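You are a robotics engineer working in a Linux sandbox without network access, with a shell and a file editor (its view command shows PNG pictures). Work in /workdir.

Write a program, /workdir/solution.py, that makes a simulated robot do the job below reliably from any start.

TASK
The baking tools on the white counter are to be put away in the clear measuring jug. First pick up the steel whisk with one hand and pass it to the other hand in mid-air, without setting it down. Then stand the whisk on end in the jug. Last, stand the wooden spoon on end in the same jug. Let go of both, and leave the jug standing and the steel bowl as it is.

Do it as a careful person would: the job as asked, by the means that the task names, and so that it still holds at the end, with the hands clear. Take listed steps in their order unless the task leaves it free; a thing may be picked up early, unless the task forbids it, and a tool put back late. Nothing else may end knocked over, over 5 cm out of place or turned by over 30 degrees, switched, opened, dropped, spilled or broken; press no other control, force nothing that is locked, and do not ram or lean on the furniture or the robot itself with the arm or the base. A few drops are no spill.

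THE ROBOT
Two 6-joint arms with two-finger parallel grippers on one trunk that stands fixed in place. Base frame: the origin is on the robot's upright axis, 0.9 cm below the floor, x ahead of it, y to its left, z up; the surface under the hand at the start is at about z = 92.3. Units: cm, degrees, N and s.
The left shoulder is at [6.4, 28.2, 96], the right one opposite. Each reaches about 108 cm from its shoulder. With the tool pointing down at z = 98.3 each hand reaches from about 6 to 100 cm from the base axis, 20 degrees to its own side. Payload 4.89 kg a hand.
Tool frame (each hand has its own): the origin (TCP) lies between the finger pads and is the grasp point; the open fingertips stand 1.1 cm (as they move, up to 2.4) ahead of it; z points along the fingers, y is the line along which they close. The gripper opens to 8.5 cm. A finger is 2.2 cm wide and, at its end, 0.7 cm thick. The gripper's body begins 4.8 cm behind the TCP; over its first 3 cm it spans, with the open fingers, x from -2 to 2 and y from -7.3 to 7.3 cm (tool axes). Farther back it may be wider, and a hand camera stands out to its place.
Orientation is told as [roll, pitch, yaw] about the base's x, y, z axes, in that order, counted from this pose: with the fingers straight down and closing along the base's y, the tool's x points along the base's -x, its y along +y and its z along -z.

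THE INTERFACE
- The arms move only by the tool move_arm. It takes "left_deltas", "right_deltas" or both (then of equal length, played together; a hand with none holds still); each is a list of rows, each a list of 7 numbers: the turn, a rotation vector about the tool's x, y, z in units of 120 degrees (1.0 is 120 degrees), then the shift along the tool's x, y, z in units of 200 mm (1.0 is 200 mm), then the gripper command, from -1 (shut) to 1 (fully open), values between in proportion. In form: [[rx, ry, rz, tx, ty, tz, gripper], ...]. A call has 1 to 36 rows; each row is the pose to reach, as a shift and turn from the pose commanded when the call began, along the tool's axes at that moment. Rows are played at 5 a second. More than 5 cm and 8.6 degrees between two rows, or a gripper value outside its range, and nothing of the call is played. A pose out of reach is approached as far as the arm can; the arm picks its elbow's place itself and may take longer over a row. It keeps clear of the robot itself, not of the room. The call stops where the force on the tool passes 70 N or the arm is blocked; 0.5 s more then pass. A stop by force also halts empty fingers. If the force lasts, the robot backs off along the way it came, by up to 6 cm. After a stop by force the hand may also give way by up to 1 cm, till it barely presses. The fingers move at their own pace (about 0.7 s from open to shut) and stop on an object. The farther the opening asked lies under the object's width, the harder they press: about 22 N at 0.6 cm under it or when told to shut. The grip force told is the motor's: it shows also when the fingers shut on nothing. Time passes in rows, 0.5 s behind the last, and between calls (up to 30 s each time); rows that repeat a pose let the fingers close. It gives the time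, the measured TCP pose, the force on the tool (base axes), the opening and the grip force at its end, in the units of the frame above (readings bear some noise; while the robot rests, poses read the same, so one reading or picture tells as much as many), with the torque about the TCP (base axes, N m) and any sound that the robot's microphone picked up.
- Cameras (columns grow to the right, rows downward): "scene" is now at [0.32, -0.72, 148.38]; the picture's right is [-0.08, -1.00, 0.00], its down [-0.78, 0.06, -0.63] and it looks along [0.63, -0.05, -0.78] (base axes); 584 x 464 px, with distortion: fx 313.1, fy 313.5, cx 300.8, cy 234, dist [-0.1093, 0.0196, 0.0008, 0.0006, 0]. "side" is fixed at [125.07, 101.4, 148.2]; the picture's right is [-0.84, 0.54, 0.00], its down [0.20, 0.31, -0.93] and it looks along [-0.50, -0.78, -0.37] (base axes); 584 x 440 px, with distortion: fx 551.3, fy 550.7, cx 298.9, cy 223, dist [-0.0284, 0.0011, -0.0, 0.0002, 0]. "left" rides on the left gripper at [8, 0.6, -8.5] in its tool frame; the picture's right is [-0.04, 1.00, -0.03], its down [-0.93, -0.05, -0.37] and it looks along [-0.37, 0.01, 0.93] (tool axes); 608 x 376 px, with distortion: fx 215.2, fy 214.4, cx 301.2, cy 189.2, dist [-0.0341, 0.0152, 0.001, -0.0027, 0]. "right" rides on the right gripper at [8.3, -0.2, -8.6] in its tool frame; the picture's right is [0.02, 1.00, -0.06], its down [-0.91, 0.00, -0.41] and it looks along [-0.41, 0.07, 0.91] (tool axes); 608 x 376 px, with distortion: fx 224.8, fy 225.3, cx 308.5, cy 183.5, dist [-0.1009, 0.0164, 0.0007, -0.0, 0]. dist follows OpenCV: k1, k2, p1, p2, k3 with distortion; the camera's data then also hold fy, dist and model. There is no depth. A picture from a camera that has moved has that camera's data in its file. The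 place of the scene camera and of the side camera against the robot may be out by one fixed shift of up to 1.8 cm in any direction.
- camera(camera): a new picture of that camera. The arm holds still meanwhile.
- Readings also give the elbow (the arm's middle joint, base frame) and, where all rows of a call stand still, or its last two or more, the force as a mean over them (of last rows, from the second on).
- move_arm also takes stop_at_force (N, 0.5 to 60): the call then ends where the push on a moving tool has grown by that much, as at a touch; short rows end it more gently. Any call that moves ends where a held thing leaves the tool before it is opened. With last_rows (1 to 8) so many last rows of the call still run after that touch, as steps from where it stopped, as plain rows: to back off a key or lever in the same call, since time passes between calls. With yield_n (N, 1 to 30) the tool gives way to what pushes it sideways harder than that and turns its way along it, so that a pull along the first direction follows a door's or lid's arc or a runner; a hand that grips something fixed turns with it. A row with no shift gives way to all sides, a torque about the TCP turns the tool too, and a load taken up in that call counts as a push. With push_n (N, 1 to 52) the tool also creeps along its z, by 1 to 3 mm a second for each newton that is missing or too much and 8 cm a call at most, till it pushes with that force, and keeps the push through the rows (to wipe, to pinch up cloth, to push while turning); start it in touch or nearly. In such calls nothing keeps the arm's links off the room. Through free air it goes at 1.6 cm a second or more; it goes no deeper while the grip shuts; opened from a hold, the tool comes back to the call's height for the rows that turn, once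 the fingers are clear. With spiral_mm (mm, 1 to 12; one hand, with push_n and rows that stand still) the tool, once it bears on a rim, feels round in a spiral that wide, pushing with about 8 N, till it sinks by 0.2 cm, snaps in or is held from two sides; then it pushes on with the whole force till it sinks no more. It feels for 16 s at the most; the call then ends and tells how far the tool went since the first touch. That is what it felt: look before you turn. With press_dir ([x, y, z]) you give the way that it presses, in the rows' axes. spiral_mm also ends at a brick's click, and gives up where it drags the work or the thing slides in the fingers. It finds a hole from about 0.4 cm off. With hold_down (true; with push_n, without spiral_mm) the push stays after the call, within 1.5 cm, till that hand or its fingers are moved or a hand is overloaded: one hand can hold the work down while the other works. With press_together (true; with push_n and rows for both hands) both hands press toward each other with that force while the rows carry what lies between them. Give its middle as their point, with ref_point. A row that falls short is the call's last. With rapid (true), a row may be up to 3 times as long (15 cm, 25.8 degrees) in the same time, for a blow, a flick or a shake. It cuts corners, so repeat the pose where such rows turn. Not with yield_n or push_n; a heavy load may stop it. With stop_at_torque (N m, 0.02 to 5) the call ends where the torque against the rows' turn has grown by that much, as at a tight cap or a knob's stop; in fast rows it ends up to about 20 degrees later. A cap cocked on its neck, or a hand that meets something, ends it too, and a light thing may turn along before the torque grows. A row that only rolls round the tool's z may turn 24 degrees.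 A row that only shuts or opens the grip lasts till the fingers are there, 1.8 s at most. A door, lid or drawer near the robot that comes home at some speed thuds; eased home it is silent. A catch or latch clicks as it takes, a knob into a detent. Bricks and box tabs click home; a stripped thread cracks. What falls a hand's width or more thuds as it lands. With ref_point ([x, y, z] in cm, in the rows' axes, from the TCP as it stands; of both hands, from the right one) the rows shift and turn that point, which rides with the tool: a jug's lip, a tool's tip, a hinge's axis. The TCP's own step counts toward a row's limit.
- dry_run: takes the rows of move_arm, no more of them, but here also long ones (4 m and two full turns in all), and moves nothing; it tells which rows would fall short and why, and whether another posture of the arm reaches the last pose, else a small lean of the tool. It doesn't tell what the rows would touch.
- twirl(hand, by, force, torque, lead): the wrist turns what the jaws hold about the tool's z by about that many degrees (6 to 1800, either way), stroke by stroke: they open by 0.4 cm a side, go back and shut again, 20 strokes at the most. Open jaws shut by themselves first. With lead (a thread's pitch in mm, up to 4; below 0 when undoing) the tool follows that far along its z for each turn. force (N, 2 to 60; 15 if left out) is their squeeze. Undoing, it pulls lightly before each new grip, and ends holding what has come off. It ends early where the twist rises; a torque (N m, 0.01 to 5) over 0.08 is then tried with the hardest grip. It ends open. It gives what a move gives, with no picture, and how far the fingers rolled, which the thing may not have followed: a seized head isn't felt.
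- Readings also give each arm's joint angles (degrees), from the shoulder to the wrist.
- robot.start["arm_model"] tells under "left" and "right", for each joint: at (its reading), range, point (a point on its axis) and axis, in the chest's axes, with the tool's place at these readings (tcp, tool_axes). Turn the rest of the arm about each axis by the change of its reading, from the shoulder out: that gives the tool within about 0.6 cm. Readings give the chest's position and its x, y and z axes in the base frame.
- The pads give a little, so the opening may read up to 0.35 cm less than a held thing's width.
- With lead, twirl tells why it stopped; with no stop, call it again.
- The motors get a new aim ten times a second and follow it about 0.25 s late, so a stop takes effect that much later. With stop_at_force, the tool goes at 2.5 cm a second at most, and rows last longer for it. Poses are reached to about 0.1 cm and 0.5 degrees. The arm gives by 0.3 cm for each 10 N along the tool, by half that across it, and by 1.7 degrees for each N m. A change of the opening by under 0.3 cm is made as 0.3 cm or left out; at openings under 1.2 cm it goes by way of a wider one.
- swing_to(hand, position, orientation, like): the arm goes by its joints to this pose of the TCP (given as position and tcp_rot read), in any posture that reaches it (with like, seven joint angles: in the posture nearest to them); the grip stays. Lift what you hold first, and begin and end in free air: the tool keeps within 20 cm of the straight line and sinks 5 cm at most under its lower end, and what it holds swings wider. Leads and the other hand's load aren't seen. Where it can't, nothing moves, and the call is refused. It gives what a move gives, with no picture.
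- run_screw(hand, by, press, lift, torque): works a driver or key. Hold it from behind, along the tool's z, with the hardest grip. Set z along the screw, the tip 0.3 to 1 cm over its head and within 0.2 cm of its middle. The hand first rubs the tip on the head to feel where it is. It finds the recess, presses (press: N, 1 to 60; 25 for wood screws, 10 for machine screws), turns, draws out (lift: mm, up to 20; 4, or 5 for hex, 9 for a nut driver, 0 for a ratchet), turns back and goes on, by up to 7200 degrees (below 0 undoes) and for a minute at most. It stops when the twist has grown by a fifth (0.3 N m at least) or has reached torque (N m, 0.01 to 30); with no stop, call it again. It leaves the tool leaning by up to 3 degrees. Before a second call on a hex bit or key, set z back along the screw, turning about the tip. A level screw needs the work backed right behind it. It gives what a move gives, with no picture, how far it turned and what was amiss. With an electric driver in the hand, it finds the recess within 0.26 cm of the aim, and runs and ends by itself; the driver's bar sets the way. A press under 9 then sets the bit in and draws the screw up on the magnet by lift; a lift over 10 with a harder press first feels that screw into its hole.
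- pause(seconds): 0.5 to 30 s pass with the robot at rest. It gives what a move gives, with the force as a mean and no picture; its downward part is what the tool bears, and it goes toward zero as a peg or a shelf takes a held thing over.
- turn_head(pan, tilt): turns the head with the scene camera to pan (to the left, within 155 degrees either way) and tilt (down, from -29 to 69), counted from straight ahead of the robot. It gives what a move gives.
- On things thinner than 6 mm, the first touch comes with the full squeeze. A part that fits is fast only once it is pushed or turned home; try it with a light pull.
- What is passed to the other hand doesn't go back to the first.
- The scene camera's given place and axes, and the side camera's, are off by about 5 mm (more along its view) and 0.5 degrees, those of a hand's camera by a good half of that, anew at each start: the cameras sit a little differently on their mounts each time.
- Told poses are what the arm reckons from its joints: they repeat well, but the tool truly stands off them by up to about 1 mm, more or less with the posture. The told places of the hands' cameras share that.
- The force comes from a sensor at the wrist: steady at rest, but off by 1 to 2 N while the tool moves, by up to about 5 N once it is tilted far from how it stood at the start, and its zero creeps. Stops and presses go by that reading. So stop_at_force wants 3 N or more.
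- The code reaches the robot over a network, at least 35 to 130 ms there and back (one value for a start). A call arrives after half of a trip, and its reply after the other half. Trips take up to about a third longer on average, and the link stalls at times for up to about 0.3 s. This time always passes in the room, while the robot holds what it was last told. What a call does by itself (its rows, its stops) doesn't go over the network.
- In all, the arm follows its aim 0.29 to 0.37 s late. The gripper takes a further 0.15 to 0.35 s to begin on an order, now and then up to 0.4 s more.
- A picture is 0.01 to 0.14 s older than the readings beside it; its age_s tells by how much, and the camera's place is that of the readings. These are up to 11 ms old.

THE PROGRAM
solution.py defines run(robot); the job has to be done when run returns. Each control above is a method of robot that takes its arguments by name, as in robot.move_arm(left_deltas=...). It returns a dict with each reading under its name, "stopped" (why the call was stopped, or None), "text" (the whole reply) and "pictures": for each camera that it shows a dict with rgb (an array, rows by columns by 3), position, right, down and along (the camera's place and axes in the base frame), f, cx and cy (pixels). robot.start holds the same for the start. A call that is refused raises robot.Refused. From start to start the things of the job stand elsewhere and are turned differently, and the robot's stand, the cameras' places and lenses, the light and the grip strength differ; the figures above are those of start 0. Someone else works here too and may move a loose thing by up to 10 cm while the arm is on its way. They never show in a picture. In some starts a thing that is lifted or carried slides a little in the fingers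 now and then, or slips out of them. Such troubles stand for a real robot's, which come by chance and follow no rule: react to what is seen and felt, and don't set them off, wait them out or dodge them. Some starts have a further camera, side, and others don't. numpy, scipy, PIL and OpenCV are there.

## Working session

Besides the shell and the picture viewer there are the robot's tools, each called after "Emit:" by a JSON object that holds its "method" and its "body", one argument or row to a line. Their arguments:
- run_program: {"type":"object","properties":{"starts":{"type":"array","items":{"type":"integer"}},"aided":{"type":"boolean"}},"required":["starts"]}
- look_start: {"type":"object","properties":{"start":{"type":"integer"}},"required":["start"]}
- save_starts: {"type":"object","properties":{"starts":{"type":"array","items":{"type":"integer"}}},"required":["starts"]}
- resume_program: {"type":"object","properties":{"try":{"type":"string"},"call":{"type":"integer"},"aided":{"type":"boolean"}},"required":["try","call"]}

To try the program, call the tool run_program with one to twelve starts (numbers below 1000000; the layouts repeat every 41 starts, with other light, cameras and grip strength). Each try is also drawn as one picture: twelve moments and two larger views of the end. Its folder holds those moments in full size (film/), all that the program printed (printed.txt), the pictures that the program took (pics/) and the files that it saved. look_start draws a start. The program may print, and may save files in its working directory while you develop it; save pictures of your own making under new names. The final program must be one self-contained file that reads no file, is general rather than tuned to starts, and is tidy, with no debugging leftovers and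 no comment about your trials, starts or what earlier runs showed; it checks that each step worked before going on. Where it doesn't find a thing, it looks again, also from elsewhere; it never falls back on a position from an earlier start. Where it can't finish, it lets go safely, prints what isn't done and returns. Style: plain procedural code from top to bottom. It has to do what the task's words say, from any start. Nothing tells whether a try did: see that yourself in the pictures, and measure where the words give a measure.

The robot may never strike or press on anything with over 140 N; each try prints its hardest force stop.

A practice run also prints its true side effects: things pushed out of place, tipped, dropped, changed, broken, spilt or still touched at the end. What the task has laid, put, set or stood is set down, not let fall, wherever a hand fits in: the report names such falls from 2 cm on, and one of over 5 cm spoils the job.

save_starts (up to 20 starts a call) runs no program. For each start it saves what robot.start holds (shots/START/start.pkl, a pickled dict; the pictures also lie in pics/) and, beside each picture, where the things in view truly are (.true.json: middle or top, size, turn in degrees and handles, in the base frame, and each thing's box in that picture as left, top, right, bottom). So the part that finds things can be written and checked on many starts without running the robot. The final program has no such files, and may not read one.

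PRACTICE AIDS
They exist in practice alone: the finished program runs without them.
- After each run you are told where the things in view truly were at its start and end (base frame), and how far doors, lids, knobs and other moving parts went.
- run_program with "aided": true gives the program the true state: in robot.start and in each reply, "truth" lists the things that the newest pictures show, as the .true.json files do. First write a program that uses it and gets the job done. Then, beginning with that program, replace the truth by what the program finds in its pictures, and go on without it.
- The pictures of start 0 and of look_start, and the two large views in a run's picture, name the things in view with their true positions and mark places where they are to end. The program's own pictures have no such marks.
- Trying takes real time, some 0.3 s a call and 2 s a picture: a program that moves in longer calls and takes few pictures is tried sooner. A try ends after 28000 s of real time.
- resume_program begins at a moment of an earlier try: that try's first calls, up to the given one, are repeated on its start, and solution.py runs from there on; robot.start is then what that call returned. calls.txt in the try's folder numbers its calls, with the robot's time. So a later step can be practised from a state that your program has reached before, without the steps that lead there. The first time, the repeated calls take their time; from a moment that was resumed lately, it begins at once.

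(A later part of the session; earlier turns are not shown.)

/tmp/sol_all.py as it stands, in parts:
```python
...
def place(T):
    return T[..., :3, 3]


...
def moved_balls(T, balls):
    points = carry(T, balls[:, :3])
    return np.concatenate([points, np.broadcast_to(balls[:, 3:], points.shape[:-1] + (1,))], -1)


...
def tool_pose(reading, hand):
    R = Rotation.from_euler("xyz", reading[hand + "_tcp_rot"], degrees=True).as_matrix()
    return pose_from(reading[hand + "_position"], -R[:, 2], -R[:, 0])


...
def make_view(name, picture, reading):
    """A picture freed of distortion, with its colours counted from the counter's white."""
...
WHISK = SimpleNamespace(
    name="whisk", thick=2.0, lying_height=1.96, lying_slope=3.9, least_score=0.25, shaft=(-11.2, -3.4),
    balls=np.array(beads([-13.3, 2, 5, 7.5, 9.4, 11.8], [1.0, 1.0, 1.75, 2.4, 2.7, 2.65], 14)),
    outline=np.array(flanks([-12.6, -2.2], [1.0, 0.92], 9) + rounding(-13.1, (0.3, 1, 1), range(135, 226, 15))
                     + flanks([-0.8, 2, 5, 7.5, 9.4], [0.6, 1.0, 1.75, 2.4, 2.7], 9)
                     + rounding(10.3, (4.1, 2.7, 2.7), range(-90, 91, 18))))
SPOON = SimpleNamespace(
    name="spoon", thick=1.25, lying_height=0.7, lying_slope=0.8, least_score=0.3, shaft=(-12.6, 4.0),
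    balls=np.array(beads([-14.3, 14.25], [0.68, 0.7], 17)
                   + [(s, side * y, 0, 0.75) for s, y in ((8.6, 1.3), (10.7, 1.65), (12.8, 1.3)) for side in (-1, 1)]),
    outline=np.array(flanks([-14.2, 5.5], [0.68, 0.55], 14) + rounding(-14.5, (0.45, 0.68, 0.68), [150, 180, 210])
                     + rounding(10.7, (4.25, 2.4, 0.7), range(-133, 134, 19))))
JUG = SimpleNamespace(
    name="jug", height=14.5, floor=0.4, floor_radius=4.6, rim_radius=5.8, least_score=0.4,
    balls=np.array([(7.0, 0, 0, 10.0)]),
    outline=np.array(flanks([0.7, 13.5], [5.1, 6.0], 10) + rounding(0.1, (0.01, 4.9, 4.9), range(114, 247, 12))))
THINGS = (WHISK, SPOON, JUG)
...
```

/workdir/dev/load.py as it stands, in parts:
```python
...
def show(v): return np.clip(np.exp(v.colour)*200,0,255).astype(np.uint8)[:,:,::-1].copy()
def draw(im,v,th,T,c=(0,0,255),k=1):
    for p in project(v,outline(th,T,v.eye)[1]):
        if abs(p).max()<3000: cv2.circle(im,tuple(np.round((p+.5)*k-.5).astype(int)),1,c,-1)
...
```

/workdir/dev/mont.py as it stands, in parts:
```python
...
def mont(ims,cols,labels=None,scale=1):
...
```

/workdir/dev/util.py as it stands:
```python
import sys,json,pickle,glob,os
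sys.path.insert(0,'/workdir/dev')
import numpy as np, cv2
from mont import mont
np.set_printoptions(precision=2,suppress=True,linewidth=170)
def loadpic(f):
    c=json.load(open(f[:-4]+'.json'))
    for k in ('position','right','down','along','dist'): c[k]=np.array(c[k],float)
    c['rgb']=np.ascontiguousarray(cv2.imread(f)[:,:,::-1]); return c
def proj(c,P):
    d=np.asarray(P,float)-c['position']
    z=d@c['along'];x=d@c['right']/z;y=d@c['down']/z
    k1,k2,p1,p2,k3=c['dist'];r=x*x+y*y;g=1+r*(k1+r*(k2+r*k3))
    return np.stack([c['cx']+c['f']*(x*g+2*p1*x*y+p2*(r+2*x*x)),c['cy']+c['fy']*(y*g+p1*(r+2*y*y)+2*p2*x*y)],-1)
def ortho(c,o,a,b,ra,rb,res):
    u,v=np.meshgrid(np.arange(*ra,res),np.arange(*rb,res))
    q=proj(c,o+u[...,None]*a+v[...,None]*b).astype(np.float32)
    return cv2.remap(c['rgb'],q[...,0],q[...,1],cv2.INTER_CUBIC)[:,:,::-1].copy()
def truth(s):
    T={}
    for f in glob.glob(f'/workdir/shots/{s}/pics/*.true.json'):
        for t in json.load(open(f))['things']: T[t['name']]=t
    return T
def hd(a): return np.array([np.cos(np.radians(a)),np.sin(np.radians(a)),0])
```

Emit:
{"method": "run_program", "body": {
  "starts": [5,13,18],
  "aided": true
}}

```text
start 5: the program ran to its end; ended at 231 s after 105 calls; force stops 0; side effects: none; picture: runs/009_start5/film.png
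truly, at the start (base frame, cm): whisk middle [60.3, -3.8, 94.9], turned -3.0 degrees; jug top [82.0, 24.1, 92.7], turned -66.0 degrees; wooden spoon middle [86.4, -22.0, 93.0], turned 47.0 degrees; measuring jug middle [82.6, 22.8, 99.5], turned -66.0 degrees
truly, at the end (base frame, cm): whisk middle [79.6, 27.9, 104.3], turned -56.0 degrees; jug top [81.9, 24.2, 92.7], turned -64.0 degrees; wooden spoon middle [79.5, 20.2, 105.9], turned -82.0 degrees
truly, parts that move: top peninsula drawer slides from 0 (shut) to 380 (open) mm: 0 at the start, 0 to 0 on the way, 0 at the end
0.5 ] F [-0.3  0.8  0.5] M [-0.11  0.   -0.06] w 1.12 8.53  ["right joints allow a turn about the tool's z of: [180.0, -160.0]"]
[199 c94 cpu18] hold before spoon at [ 79.08  16.76 124.26] dir [ 0.02 -0.32  0.95] handle-err(own) [-1.31  0.02 -0.45] centre-err(own) [-1.22  0.07 -0.43]
   fit spoon [-0.24  0.32  0.1  14.41] 0.74
[199 c94 cpu18] hold after  True spoon at [ 79.37  16.55 124.12] dir [ 0.03 -0.32  0.95] handle-err(own) [-1.36 -0.45 -0.34] centre-err(own) [-1.28 -0.4  -0.33]
   fit jug [81.61 23.61] 0.79
[199 c94 cpu18] confirm True jug at [81.61 23.61 92.7 ] err [-0.39 -0.59  0.4 ]
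[202 c95 cpu18] l stand_in_jug/glide 7 [ 79.02  13.5  134.87] F [ 0.5 -1.1 -1.8] M [ 0.08 -0.03  0.06] w 1.12 8.53  ["left joints allow a turn about the tool's z of: [120.0, -220.0]"]
[209 c96 cpu18] l stand_in_jug/glide 11 [ 78.95  17.22 119.16] F [ 0.3 -1.3 -1.4] M [ 0.1  -0.03  0.09] w 1.12 8.53  ["left joints allow a turn about the tool's z of: [120.0, -220.0]"]
[214 c97 cpu18] l stand_in_jug/glide 22 [ 78.71  17.47 116.35] F [ 1.9 -0.9 -0.4] M [ 0.12 -0.24 -0.01] w 1.12 8.53  ["left joints allow a turn about the tool's z of: [120.0, -220.0]"]
height -1.4680939700208313
[216 c98 cpu18] l stand_in_jug/set_grip 5 [ 78.71  17.48 116.35] F [ 0.3 -1.5 -0.4] M [ 0.15 -0.02  0.1 ] w 2.08 8.53  ['left_mean force: [0.65, -1.07, -0.49]', 'right_mean force: [-0.26, 0.79, 0.35]', "left joints allow a turn about the tool's z of: [120.0, -220.0]"]
[219 c99 cpu18] l stand_in_jug/set_grip 5 [ 78.71  17.48 116.35] F [ 0.4 -1.  -0.6] M [ 0.08 -0.01  0.07] w 4.28 8.53  ['left_mean force: [0.46, -1.11, -0.53]', 'right_mean force: [-0.26, 0.77, 0.34]', "left joints allow a turn about the tool's z of: [120.0, -220.0]"]
[222 c100 cpu18] l stand_in_jug/glide 11 [ 75.49  20.09 123.19] F [ 0.8 -1.1 -1. ] M [0.09 0.02 0.06] w 4.28 8.53  ["left joints allow a turn about the tool's z of: [120.0, -220.0]"]
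   search look_from [-200.     51.15   35.21   11.37] 0.18
[224 c102 cpu18] l look_from/travel 7 [ 71.22  27.09 129.2 ] F [ 0.6 -1.4 -0.9] M [0.17 0.01 0.09] w 8.53 8.53  ["left joints allow a turn about the tool's z of: [150.0, -200.0]"]
[227 c104 cpu18] l park/travel 10 [ 47.32  38.47 131.19] F [-0.2  0.1 -0.1] M [ 0.   -0.01 -0.02] w 8.53 8.53  ["left joints allow a turn about the tool's z of: [170.0, -170.0]"]
[231 c105 cpu18] r park/travel 16 [ 47.54 -40.   130.83] F [ 0.6 -0.5 -0.1] M [ 0.08  0.1  -0.01] w 8.53 8.53  ["right joints allow a turn about the tool's z of: [170.0, -170.0]"]

start 13: the program ran to its end; ended at 252 s after 119 calls; force stops 0; side effects: none; picture: runs/009_start13/film.png
truly, at the start (base frame, cm): whisk middle [53.3, -2.8, 94.5], turned 38.0 degrees; jug top [82.9, 13.2, 92.2], turned 136.0 degrees; wooden spoon middle [79.0, -12.3, 92.6], turned -129.0 degrees; measuring jug middle [81.8, 14.3, 99.1], turned 136.0 degrees
truly, at the end (base frame, cm): whisk middle [82.4, 16.0, 105.0], turned -74.0 degrees; jug top [82.9, 13.2, 92.2], turned 136.0 degrees; wooden spoon middle [81.6, 8.7, 105.5], turned -68.0 degrees
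truly, parts that move: top peninsula drawer slides from 0 (shut) to 380 (open) mm: 0 at the start, 0 to 0 on the way, 0 at the end; middle peninsula drawer slides from 0 (shut) to 380 (open) mm: 0 at the start, 0 to 0 on the way, 0 at the end
 -0.25 -0.23 -3.26] 0.96
[223 c108 cpu20] hold after  True spoon at [ 81.04   5.49 123.74] dir [ 0.06 -0.31  0.95] handle-err(own) [-0.1   0.09 -0.1 ] centre-err(own) [-0.05  0.15 -0.25]
   fit jug [82.78 13.23] 0.62
[223 c108 cpu20] confirm True jug at [82.78 13.23 91.85] err [-0.12  0.03  0.05]
[225 c109 cpu20] l stand_in_jug/glide 4 [ 81.94   2.14 133.7 ] F [0.1 0.3 1.2] M [ 0.1   0.17 -0.05] w 1.08 8.53  ["left joints allow a turn about the tool's z of: [150.0, -190.0]"]
[232 c110 cpu20] l stand_in_jug/glide 11 [ 81.22   6.2  118.04] F [0.2 0.1 1.2] M [ 0.12  0.18 -0.03] w 1.08 8.53  ["left joints allow a turn about the tool's z of: [150.0, -190.0]"]
[236 c111 cpu20] l stand_in_jug/glide 22 [ 81.17   6.48 116.62] F [0.2 0.5 2. ] M [ 0.09  0.17 -0.09] w 1.08 8.53 stopped in row 13 (left hand): the force on the tool changed by as much as was asked; the commanded pose now lies on the row's line, as far along as the tool got ["left joints allow a turn about the tool's z of: [150.0, -190.0]", "stopped in row 13 (left hand): the force on the tool changed by as much as was asked; the commanded pose now lies on the row's line, as far along as the tool got"]
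height -0.03526878240782594
[238 c112 cpu20] l stand_in_jug/set_grip 5 [ 81.16   6.49 116.63] F [0.3 0.8 1.3] M [ 0.04  0.17 -0.1 ] w 2.05 8.53  ['left_mean force: [0.32, 0.62, 1.4]', 'right_mean force: [1.25, -0.74, 0.7]', "left joints allow a turn about the tool's z of: [150.0, -190.0]"]
[240 c113 cpu20] l stand_in_jug/set_grip 5 [ 81.16   6.49 116.62] F [0.4 0.5 1.3] M [ 0.07  0.18 -0.08] w 4.25 8.53  ['left_mean force: [0.36, 0.62, 1.31]', 'right_mean force: [1.25, -0.74, 0.68]', "left joints allow a turn about the tool's z of: [150.0, -190.0]"]
[243 c114 cpu20] l stand_in_jug/glide 11 [ 75.95   8.18 122.42] F [0.3 0.6 1.3] M [ 0.08  0.2  -0.11] w 4.25 8.53  ["left joints allow a turn about the tool's z of: [150.0, -190.0]"]
   search look_from [-200.     46.81   34.99    5.28] 0.19
[245 c116 cpu20] l look_from/travel 6 [ 70.69  17.17 127.15] F [0.8 0.3 1.2] M [ 0.07  0.2  -0.08] w 8.5 8.53  ["left joints allow a turn about the tool's z of: [160.0, -190.0]"]
[248 c118 cpu20] l park/travel 12 [ 47.54  41.73 131.13] F [0.1 0.4 0. ] M [-0.03  0.04  0.01] w 8.5 8.53  ["left joints allow a turn about the tool's z of: [170.0, -170.0]"]
[252 c119 cpu20] r park/travel 13 [ 47.21 -36.75 131.1 ] F [ 0.1 -0.2  0. ] M [0.02 0.05 0.  ] w 8.5 8.53  ["right joints allow a turn about the tool's z of: [170.0, -170.0]"]

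start 18: the program ran to its end; ended at 71 s after 46 calls; force stops 0; side effects: none; picture: runs/009_start18/film.png
truly, at the start (base frame, cm): whisk middle [62.7, -13.7, 93.5], turned -100.0 degrees; jug top [87.3, 18.8, 91.3], turned -49.0 degrees; wooden spoon middle [88.3, -27.5, 91.6], turned -147.0 degrees; measuring jug middle [88.2, 17.7, 98.1], turned -49.0 degrees
truly, at the end (base frame, cm): whisk middle [68.5, -10.0, 93.5], turned -120.0 degrees; jug top [87.3, 18.8, 91.3], turned -49.0 degrees; wooden spoon middle [88.3, -27.5, 91.6], turned -147.0 degrees; measuring jug middle [88.2, 17.7, 98.1], turned -49.0 degrees; top peninsula drawer middle [78.5, -5.7, 76.6], slid to 0.0 (shut 0.0, open 38.0)
truly, parts that move: top peninsula drawer slides from 0 (shut) to 380 (open) mm: 0 at the start, 0 to 0 on the way, 0 at the end
 the row's line, as far along as the tool got"]
[60 c41 cpu12] r pick_up/glide 3 [63.21 -9.8  93.33] F [ 0.  -0.6  0.1] M [0.09 0.   0.02] w 8.52 5.04  ["right joints allow a turn about the tool's z of: [230.0, -110.0]"]
[62 c42 cpu12] r pick_up/set_grip 5 [63.21 -9.79 93.33] F [-0.4 -0.7  0. ] M [ 0.1  -0.05  0.01] w 8.52 2.64  ['left_mean force: [0.16, -0.05, -0.07]', 'right_mean force: [-0.25, -0.5, 0.04]', "right joints allow a turn about the tool's z of: [230.0, -110.0]"]
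[63 c43 cpu12] r pick_up/glide 3 [63.12 -9.81 93.46] F [-0.2 -0.5  0.4] M [ 0.08 -0.01  0.01] w 8.52 2.64  ["right joints allow a turn about the tool's z of: [230.0, -110.0]"]
[66 c44 cpu12] r pick_up/set_grip 5 [63.12 -9.81 93.46] F [-0.1 -0.8  0.5] M [ 0.17 -0.01  0.01] w 8.52 2.01  ['left_mean force: [0.18, -0.03, -0.09]', 'right_mean force: [-0.1, -0.61, 0.65]', "right joints allow a turn about the tool's z of: [230.0, -110.0]"]
[68 c45 cpu12] r pick_up/glide 8 [ 63.12  -9.89 103.46] F [-0.4 -0.3 -0.4] M [ 0.06 -0.05  0.  ] w 8.52 2.01  ["right joints allow a turn about the tool's z of: [230.0, -110.0]"]
   search plan_meeting [  74.97   -2.19   14.91 -108.44   42.75  -10.22    0.74] 2.52
[71 c46 cpu13] r pass_over/travel 14 [ 75.57  -3.49 109.93] F [-1.1  0.3 -1.1] M [ 0.08 -0.06 -0.18] w 8.52 0.0 stopped in row 13 (right hand): the held thing left the tool; the commanded pose is now the measured one ["right joints allow a turn about the tool's z of: [230.0, -110.0]", 'heard: thud', 'stopped in row 13 (right hand): the held thing left the tool; the commanded pose is now the measured one']
CRASH robot))
         ~~~~^^^^^^^^^^^^
  File "solution.py", line 1117, in run
    pass_over(job, plan)
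    ~~~~~~~~~^^^^^^^^^^^
  File "solution.py", line 1051, in pass_over
    travel(job, giver, giving)
    ~~~~~~^^^^^^^^^^^^^^^^^^^^
  File "solution.py", line 1171, in w
    r = f(*a, **k)
  File "solution.py", line 710, in travel
    play(job, hand, paced(lambda t: arm_at(hand, joints_at(bends, t))[0], 3.2 if job.holder == hand else 4.0))
    ~~~~^^^^^^^^^^^^^^^^^^^^^^^^^^^^^^^^^^^^^^^^^^^^^^^^^^^^^^^^^^^^^^^^^^^^^^^^^^^^^^^^^^^^^^^^^^^^^^^^^^^^^^
  File "solution.py", line 647, in play
    require(job.holder is None or has_grip(job, job.holder), "it slipped out of the fingers")
    ~~~~~~~^^^^^^^^^^^^^^^^^^^^^^^^^^^^^^^^^^^^^^^^^^^^^^^^^^^^^^^^^^^^^^^^^^^^^^^^^^^^^^^^^^
  File "solution.py", line 637, in require
    raise RuntimeError(trouble)
RuntimeError: it slipped out of the fingers
```

View /workdir/runs/009_start5/film.png

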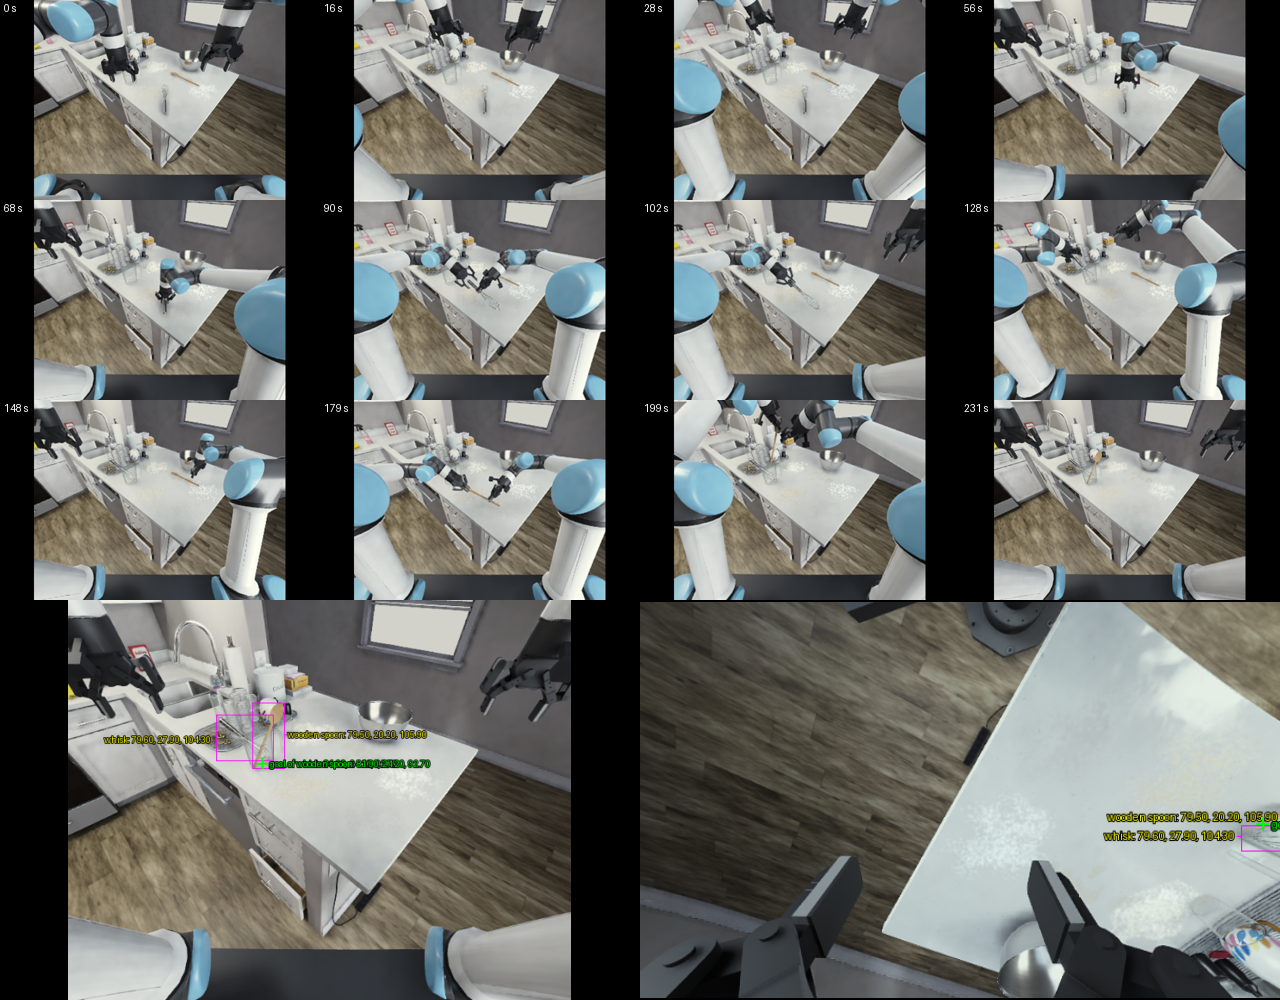

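```bash
cd /workdir && sed -E 's/ \[["'"'"'](left|right)[_ ](joints|mean).*$//; s/M \[[^]]*\]//; s/ +/ /g; s/the force on the tool changed.*/TOUCH/' runs/009_start5/printed.txt | head -75; echo; sed -E 's/ \[["'"'"'](left|right)[_ ](joints|mean).*$//; s/M \[[^]]*\]//; s/ +/ /g; s/the force on the tool changed.*/TOUCH/' runs/009_start18/printed.txt | head -12
```

```text
[2 c1 cpu0] l run/glide 5 [ 44.47 16.36 128.98] F [0.1 0. 0. ] w 8.53 8.53 
[3 c2 cpu0] r run/glide 3 [ 42.03 -21.97 128.96] F [-0.1 -0.1 0.2] w 8.53 8.53 
[34 c34 cpu12] survey level 92.70 
 whisk at [59.46 -4.44 94.66] dir [ 1. -0.02 0.07] handle-err(own) [-0.77 -0.6 0.47] centre-err(own) [-0.84 -0.66 -0.18] 
 spoon at [ 85.61 -22.31 93.4 ] dir [0.68 0.73 0.01] handle-err(own) [-0.75 0.38 0.43] centre-err(own) [-0.76 0.36 0.41] 
 jug at [81.29 23.84 92.7 ] err [-0.71 -0.26 0.4 ]
[34 c34 cpu12] plan whisk namespace(cost=np.float64(3.306832823735191), hand='right', picking=array([-3.4 , 3.35, 0.68, 0.9 ]), end=1, slant=np.float64(34.775232919942994))
[49 c35 cpu12] l park/travel 13 [ 47.48 38.51 131.1 ] F [ 0. 0.3 -0.2] w 8.53 8.53 
[53 c36 cpu12] r pick_up/travel 15 [ 68.88 -11.39 119.38] F [0.3 0.4 0.2] w 8.53 8.53 
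[56 c37 cpu12] r pick_up/travel 14 [ 56.06 -4.36 107.31] F [ 1. -0.5 0.3] w 8.53 8.53 
 fit whisk [60.12 -3.81 -1.77] 0.62
[56 c38 cpu13] confirm True whisk at [60.12 -3.81 94.66] dir [ 1. -0.03 0.07] handle-err(own) [-0.13 0.13 0.43] centre-err(own) [-0.19 -0.01 -0.23]
[58 c39 cpu13] r pick_up/glide 6 [ 56.32 -3.8 100.8 ] F [-0.1 -0.5 0.2] w 8.53 5.04 
[62 c40 cpu13] r pick_up/glide 5 [56.72 -3.68 95.59] F [-0.2 0.1 0. ] w 8.53 5.04 
[64 c41 cpu13] r pick_up/glide 14 [56.71 -3.67 94.45] F [0. 0.3 1.1] w 8.53 5.04 stopped in row 11 (right hand): TOUCH
[66 c42 cpu13] r pick_up/glide 3 [56.71 -3.69 94.76] F [-0.3 -0.5 0.1] w 8.53 5.04 
[68 c43 cpu13] r pick_up/set_grip 5 [56.71 -3.69 94.76] F [-0.2 -0.6 0.2] w 8.53 2.64 
[69 c44 cpu13] r pick_up/glide 3 [56.69 -3.68 94.86] F [ 0.8 0.2 -0.5] w 8.53 2.64 
[72 c45 cpu13] r pick_up/set_grip 5 [56.69 -3.76 94.87] F [ 0.2 -0.3 -0.5] w 8.53 2.0 
[74 c46 cpu13] r pick_up/glide 8 [ 56.76 -3.72 105.26] F [ 0.3 -0.1 -2.1] w 8.53 2.0 
 search plan_meeting [ 54.02 -0.57 11.44 -132.45 15.7 -54.2 0.64] 2.24
[78 c47 cpu13] r pass_over/travel 14 [ 52.54 -3.36 116.19] F [-0.2 -0.9 -0.8] w 8.53 2.0 
[82 c48 cpu13] r pass_over/travel 14 [ 56.49 -0.17 105.33] F [-1. -0.7 -0.3] w 8.53 1.96 
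[85 c49 cpu13] l pass_over/travel 12 [ 63.55 11.83 113.17] F [-0.6 -0.8 -0.9] w 6.04 1.96 
[85 c51 cpu13] hold before whisk at [ 53.99 -2.24 104.16] dir [-0.67 -0.69 -0.27] handle-err(own) [-0.11 -0.03 0.46] centre-err(own) [-0.16 -0.04 -0.21]
 fit whisk [0.76 0.15 0.09 0. ] 0.54
[85 c51 cpu13] hold after True whisk at [ 53.41 -2.67 103.87] dir [-0.67 -0.69 -0.27] handle-err(own) [ 0.65 -0.03 0.3 ] centre-err(own) [ 0.6 -0.04 -0.36]
[90 c52 cpu13] l pass_over/glide 8 [ 60.88 5.07 106.92] F [-0.4 -1.3 -1.1] w 6.04 1.96 
[93 c53 cpu13] l pass_over/set_grip 5 [ 60.85 5.19 106.86] F [-2.2 2.4 -0.7] w 2.0 1.96 
[96 c54 cpu13] r pass_over/set_grip 5 [ 56.62 -0.38 105.46] F [-0.9 -0.6 -0.7] w 2.0 5.0 
[98 c55 cpu13] r pass_over/glide 7 [ 60.66 -6.3 110.44] F [-2.1 -1.2 -0.1] w 2.0 5.0 
[102 c56 cpu13] r park/travel 15 [ 47.42 -39.94 131.1 ] F [-0.5 0.3 -0.1] w 2.0 5.0 
 search stand_in_jug [ 92.61 1. -0.12 -176.61 3.6 0.22] 0.87
[107 c57 cpu13] l stand_in_jug/travel 17 [ 80.89 32.8 133.95] F [ 0.8 -1.8 -2.2] w 2.0 5.0 
 search look_from [-107.9 33.53 40.46 7.21] 0.64
[111 c58 cpu14] r look_from/travel 16 [ 78.08 0.43 128.86] F [-0.6 -1.4 0.4] w 2.0 8.48 
[111 c60 cpu14] hold before whisk at [ 81.17 28.58 123.58] dir [ 0.02 -0.38 -0.93] handle-err(own) [ 0.64 0.01 -0.04] centre-err(own) [ 0.58 0.05 -0.75]
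 fit whisk [-0.8 -0.5 1.19 0. ] 0.59
[111 c60 cpu14] hold after True whisk at [ 81.3 28.9 124.39] dir [-0. -0.38 -0.93] handle-err(own) [-0.23 0.31 -0.04] centre-err(own) [-0.3 0.18 -0.75]
 fit jug [81.7 23.39] 0.71
[111 c60 cpu14] confirm True jug at [81.7 23.39 92.7 ] err [-0.3 -0.71 0.4 ]
[113 c61 cpu14] l stand_in_jug/glide 3 [ 80.78 32.03 133.29] F [ 0.9 -1.6 -1.9] w 2.0 8.48 
[120 c62 cpu14] l stand_in_jug/glide 11 [ 80.74 30.71 117.64] F [ 0.8 -1.8 -1.4] w 2.0 8.48 
[124 c63 cpu14] l stand_in_jug/glide 22 [ 80.78 30.61 115.87] F [ 0.7 -1.6 -0.5] w 2.0 8.48 stopped in row 16 (left hand): TOUCH
height -0.39870950834405505
[126 c64 cpu14] l stand_in_jug/set_grip 5 [ 80.78 30.61 115.86] F [ 0.8 -1.3 -1.1] w 2.84 8.48 
[128 c65 cpu14] l stand_in_jug/set_grip 5 [ 80.78 30.61 115.86] F [ 0.7 -1.1 -1.1] w 5.04 8.48 
[131 c66 cpu14] l stand_in_jug/glide 11 [ 75.97 33.1 121.72] F [ 0.8 -2. -1.3] w 5.04 8.48 
 search look_from [-198.23 47.08 34.54 -14.99] 0.15
[133 c68 cpu14] l look_from/travel 5 [ 70.5 29.87 127.42] F [ 0.9 -1.4 -0.9] w 8.53 8.48 
[133 c69 cpu16] plan spoon namespace(cost=np.float64(13.376566158158028), hand='right', picking=array([-8.43, 5.95, -1.88, 0.39]), end=-1, slant=np.float64(45.74701348930707))
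[138 c70 cpu16] l park/travel 9 [ 47.38 38.41 131.16] F [-0.4 -0.4 0.3] w 8.53 8.48 
[142 c71 cpu16] r pick_up/travel 14 [ 81.33 -13.77 116.31] F [-0.4 -0.1 -0.2] w 8.53 8.48 
[146 c72 cpu16] r pick_up/travel 14 [ 79.67 -28.53 107.31] F [0.6 0.2 0. ] w 8.53 8.48 
 fit spoon [ 86.74 -21.42 46.87] 0.82
[146 c73 cpu16] confirm True spoon at [ 86.74 -21.42 93.4 ] dir [0.68 0.73 0.01] handle-err(own) [0.68 0.17 0.41] centre-err(own) [0.66 0.15 0.39]
[148 c74 cpu16] r pick_up/glide 6 [ 80.22 -27.94 101.12] F [0. 0. 0.4] w 8.53 4.28 
[151 c75 cpu16] r pick_up/glide 5 [ 80.7 -27.66 95.77] F [ 0.3 -0.1 0.3] w 8.53 4.28 
[154 c76 cpu16] r pick_up/glide 14 [ 80.88 -27.68 94.66] F [ 0.1 -0.4 0.4] w 8.53 4.28 stopped in row 12 (right hand): TOUCH
[155 c77 cpu16] r pick_up/glide 3 [ 80.77 -27.66 94.94] F [ 0. 0. -0.3] w 8.53 4.28 
[157 c78 cpu16] r pick_up/set_grip 5 [ 80.77 -27.66 94.95] F [-0.1 0. -0.4] w 8.53 1.88 
[159 c79 cpu17] r pick_up/glide 3 [ 80.78 -27.66 94.94] F [-0.6 -0.2 -0.4] w 8.53 1.88 
[161 c80 cpu17] r pick_up/set_grip 5 [ 80.78 -27.68 94.94] F [-0.4 -0.4 0.1] w 8.53 1.24 
[164 c81 cpu17] r pick_up/glide 8 [ 80.83 -27.58 105.35] F [-0.4 0. -0.9] w 8.53 1.24 
 search plan_meeting [ 55.38 2.48 10.22 -126.51 5.88 61.39 0.13] 1.67
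[168 c82 cpu17] r pass_over/travel 15 [ 51.24 -6.88 102.74] F [-0.7 -1.5 -0.6] w 8.53 1.2 
[171 c83 cpu17] l pass_over/travel 12 [ 63.4 15.84 109.93] F [-0.6 -0.9 -1.3] w 5.24 1.2 
[171 c85 cpu17] hold before spoon at [ 55.49 0.8 102.72] dir [0.62 0.78 0.1 ] handle-err(own) [ 0.92 -0.03 0.18] centre-err(own) [0.97 0.01 0.45]
 fit spoon [-2.06 -0.52 -4.17 1.24] 0.58
[171 c85 cpu17] hold after True spoon at [ 53.92 -0.79 102.36] dir [0.57 0.82 0.06] handle-err(own) [-1.33 -0.03 0.23] centre-err(own) [-1.28 -0. 0.07]
[177 c86 cpu17] l pass_over/glide 8 [ 60.1 8.24 103. ] F [-0.2 -1.3 -1.2] w 5.24 1.2 
[179 c87 cpu17] l pass_over/set_grip 5 [ 60.06 8.26 102.98] F [-2.7 0.4 -1.1] w 1.08 1.2 
[182 c88 cpu17] r pass_over/set_grip 5 [ 51.2 -6.89 102.77] F [-0.2 -1.5 0. ] w 1.12 4.24 
[184 c89 cpu17] r pass_over/glide 7 [ 56.54 -12.65 107.21] F [-0.9 -0.6 -0.2] w 1.12 4.24 
[189 c90 cpu17] r park/travel 21 [ 47.38 -39.93 131.09] F [ 0.4 -0.3 -0.5] w 1.12 4.24 

[2 c1 cpu0] l run/glide 6 [ 54.4 13.41 129.03] F [ 0.5 -0.4 -0.6] w 8.52 8.52 
[4 c2 cpu0] r run/glide 4 [ 49.85 -25.53 128.95] F [ 0. -0.5 -0.1] w 8.52 8.52 
[33 c34 cpu12] survey level 90.90 
 whisk at [ 61.95 -13.66 92.86] dir [-0.15 -0.99 0.07] handle-err(own) [ 0.18 -0.71 0. ] centre-err(own) [ 0.03 -0.75 -0.64] 
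 spoon at [ 87.76 -27.75 91.6 ] dir [-0.83 -0.55 0.01] handle-err(own) [ 0.53 -0.19 0.01] centre-err(own) [ 0.59 -0.09 -0.01] 
 jug at [86.89 18.69 90.9 ] err [-0.41 -0.11 -0. ]
[33 c34 cpu12] plan whisk namespace(cost=np.float64(3.4671057682739295), hand='right', picking=array([-4.09, 1.46, 1.46, 0.99]), end=1, slant=np.float64(32.951694730218335))
[47 c35 cpu12] l park/travel 13 [ 47.34 38.1 131.14] F [ 0.4 -0.4 -0.2] w 8.52 8.52 
[51 c36 cpu12] r pick_up/travel 15 [ 62.41 -9.63 105.55] F [ 0.2 -0.7 0.6] w 8.52 8.52 
 fit whisk [ 62.54 -13.87 -98.97] 0.66
[51 c37 cpu12] confirm True whisk at [ 62.54 -13.87 92.86] dir [-0.16 -0.99 0.07] handle-err(own) [ 0.3 -0.07 -0. ] centre-err(own) [ 0.15 -0.13 -0.65]
[53 c38 cpu12] r pick_up/glide 6 [63.1 -9.63 99.03] F [-0.1 -0.3 0.2] w 8.52 5.01 
```

```bash
cd /workdir && cat > dev/pics.py <<'E'
import sys;sys.path.insert(0,'/workdir/dev')
from load import *
TH={'whisk':WHISK,'spoon':SPOON,'jug':JUG}
def dlog(d): return pickle.load(open('/workdir/runs/%s/dev.pkl'%d,'rb'))
def annotate(e,dots=True):
    v=make_view(e['cam'],e['pic'],e['reading']);im=show(v);j=e['job']
    if dots:
        for n,T in j['poses'].items(): draw(im,v,TH[n],T,(0,200,0))
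        if j['holder']: draw(im,v,TH[j['utensil']],tool_pose(e['reading'],j['holder'])@j['hold'],(0,0,255))
    return im[20:-20,20:-20]
if __name__=='__main__':
    L=dlog(sys.argv[1]);sc=float(sys.argv[2]);N=[int(x) for x in sys.argv[3:]]
    L=[e for e in L if (e['n'] in N if N else 'survey' not in e['who'])]
    cv2.imwrite('/tmp/a.png',mont([annotate(e) for e in L],min(len(L),int(2.5/sc)),['%d %s %s'%(e['n'],e['cam'][0],'/'.join(e['who'])) for e in L],sc))
E
python3 dev/pics.py 009_start5 0.62; python3 - <<'E'
import sys;sys.path.insert(0,'/workdir/dev')
from pics import *
for d in ('009_start5','009_start13'):
  for e in dlog(d):
    if not e['who'] and e['cam']=='left':
        print(d,e['n'],[{k:v for k,v in e['truth'][n].items() if k not in('box',)} for n in ('whisk','wooden spoon') if n in e['truth']])
E
```

```text
009_start5 69 [{'name': 'whisk', 'centre': [79.7, 27.8, 104.3], 'size': [28.9, 5.6, 5.3], 'yaw': -58.0, 'tilt': 115, 'foot_top_z': [90.5, 118.1], 'handles': [[78.3, 31.9, 111.1]]}, {'name': 'wooden spoon', 'centre': [86.4, -22.0, 93.0], 'size': [29.9, 4.8, 1.6], 'yaw': 47.0, 'tilt': 0, 'foot_top_z': [92.3, 93.8], 'handles': [[82.3, -26.4, 92.9]]}]
009_start5 103 [{'name': 'whisk', 'centre': [79.6, 27.9, 104.3], 'size': [28.9, 5.6, 5.3], 'yaw': -56.0, 'tilt': 117, 'foot_top_z': [90.5, 118.1], 'handles': [[78.0, 31.9, 111.2]]}, {'name': 'wooden spoon', 'centre': [79.5, 20.2, 105.9], 'size': [29.9, 4.8, 1.6], 'yaw': -82.0, 'tilt': 93, 'foot_top_z': [91.5, 120.2], 'handles': [[79.3, 23.1, 100.7]]}]
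009_start13 83 [{'name': 'whisk', 'centre': [81.8, 15.9, 105.0], 'size': [28.9, 5.6, 5.3], 'yaw': -77.0, 'tilt': 64, 'foot_top_z': [90.7, 119.3], 'handles': [[80.8, 20.4, 111.6]]}, {'name': 'wooden spoon', 'centre': [79.0, -12.3, 92.6], 'size': [29.9, 4.8, 1.6], 'yaw': -129.0, 'tilt': 0, 'foot_top_z': [91.8, 93.4], 'handles': [[82.8, -7.7, 92.5]]}]
009_start13 117 [{'name': 'whisk', 'centre': [82.4, 16.0, 105.0], 'size': [28.9, 5.6, 5.3], 'yaw': -74.0, 'tilt': 64, 'foot_top_z': [90.7, 119.2], 'handles': [[81.0, 20.5, 111.6]]}, {'name': 'wooden spoon', 'centre': [81.6, 8.7, 105.5], 'size': [29.9, 4.8, 1.6], 'yaw': -68.0, 'tilt': 86, 'foot_top_z': [91.1, 119.8], 'handles': [[80.6, 11.4, 100.2]]}]
```

View /tmp/a.png

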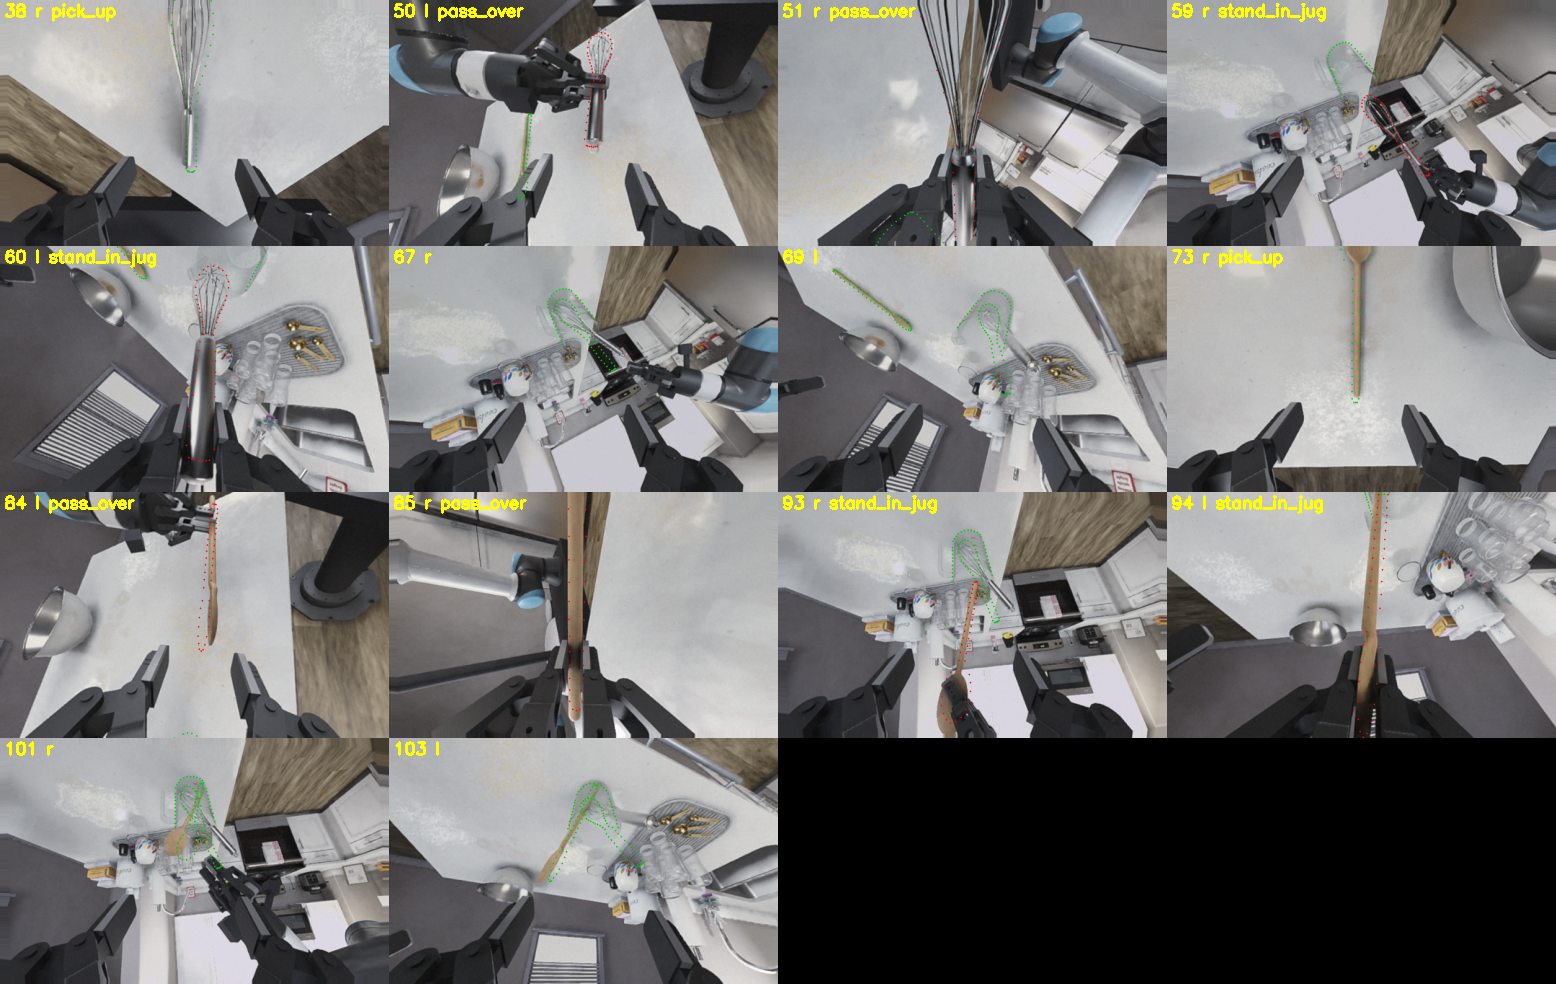

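```bash
cd /workdir && cat > dev/maps.py <<'E'
import sys;sys.path.insert(0,'/workdir/dev')
from load import *
def mp(D,k=4):
    H=D['heights_'].astype(float);im=cv2.applyColorMap(np.clip(H*8,0,255).astype(np.uint8),cv2.COLORMAP_JET);im[H==0]=60;im[(H==0)&D['top']]=220
    im=cv2.resize(im[::-1,::-1],None,fx=k,fy=k,interpolation=cv2.INTER_NEAREST);h,w=im.shape[:2]
    for th in THINGS:
        if th.name in D['poses']:
            for b in moved_balls(D['poses'][th.name],th.balls): cv2.circle(im,(int(w-(b[1]+100.5)*k),int(h-(b[0]-9.5)*k)),int(b[3]*k),(0,120,0),1)
    c=int(w-(place(D['poses']['jug'])[1]+100-25)*k);return im[15*k:110*k,max(0,c-48*k):c+48*k]
if __name__=='__main__':
    A=sys.argv[1:];cv2.imwrite('/tmp/a.png',mont([mp(pickle.load(open('/workdir/data/jobs/%s.pkl'%a if a.isdigit() else '/workdir/runs/%s/job.pkl'%a,'rb'))) for a in A],min(4,len(A)),A))
E
python3 dev/maps.py 0 2 3 16 22 21 8 33
```

```text
(no output)
```

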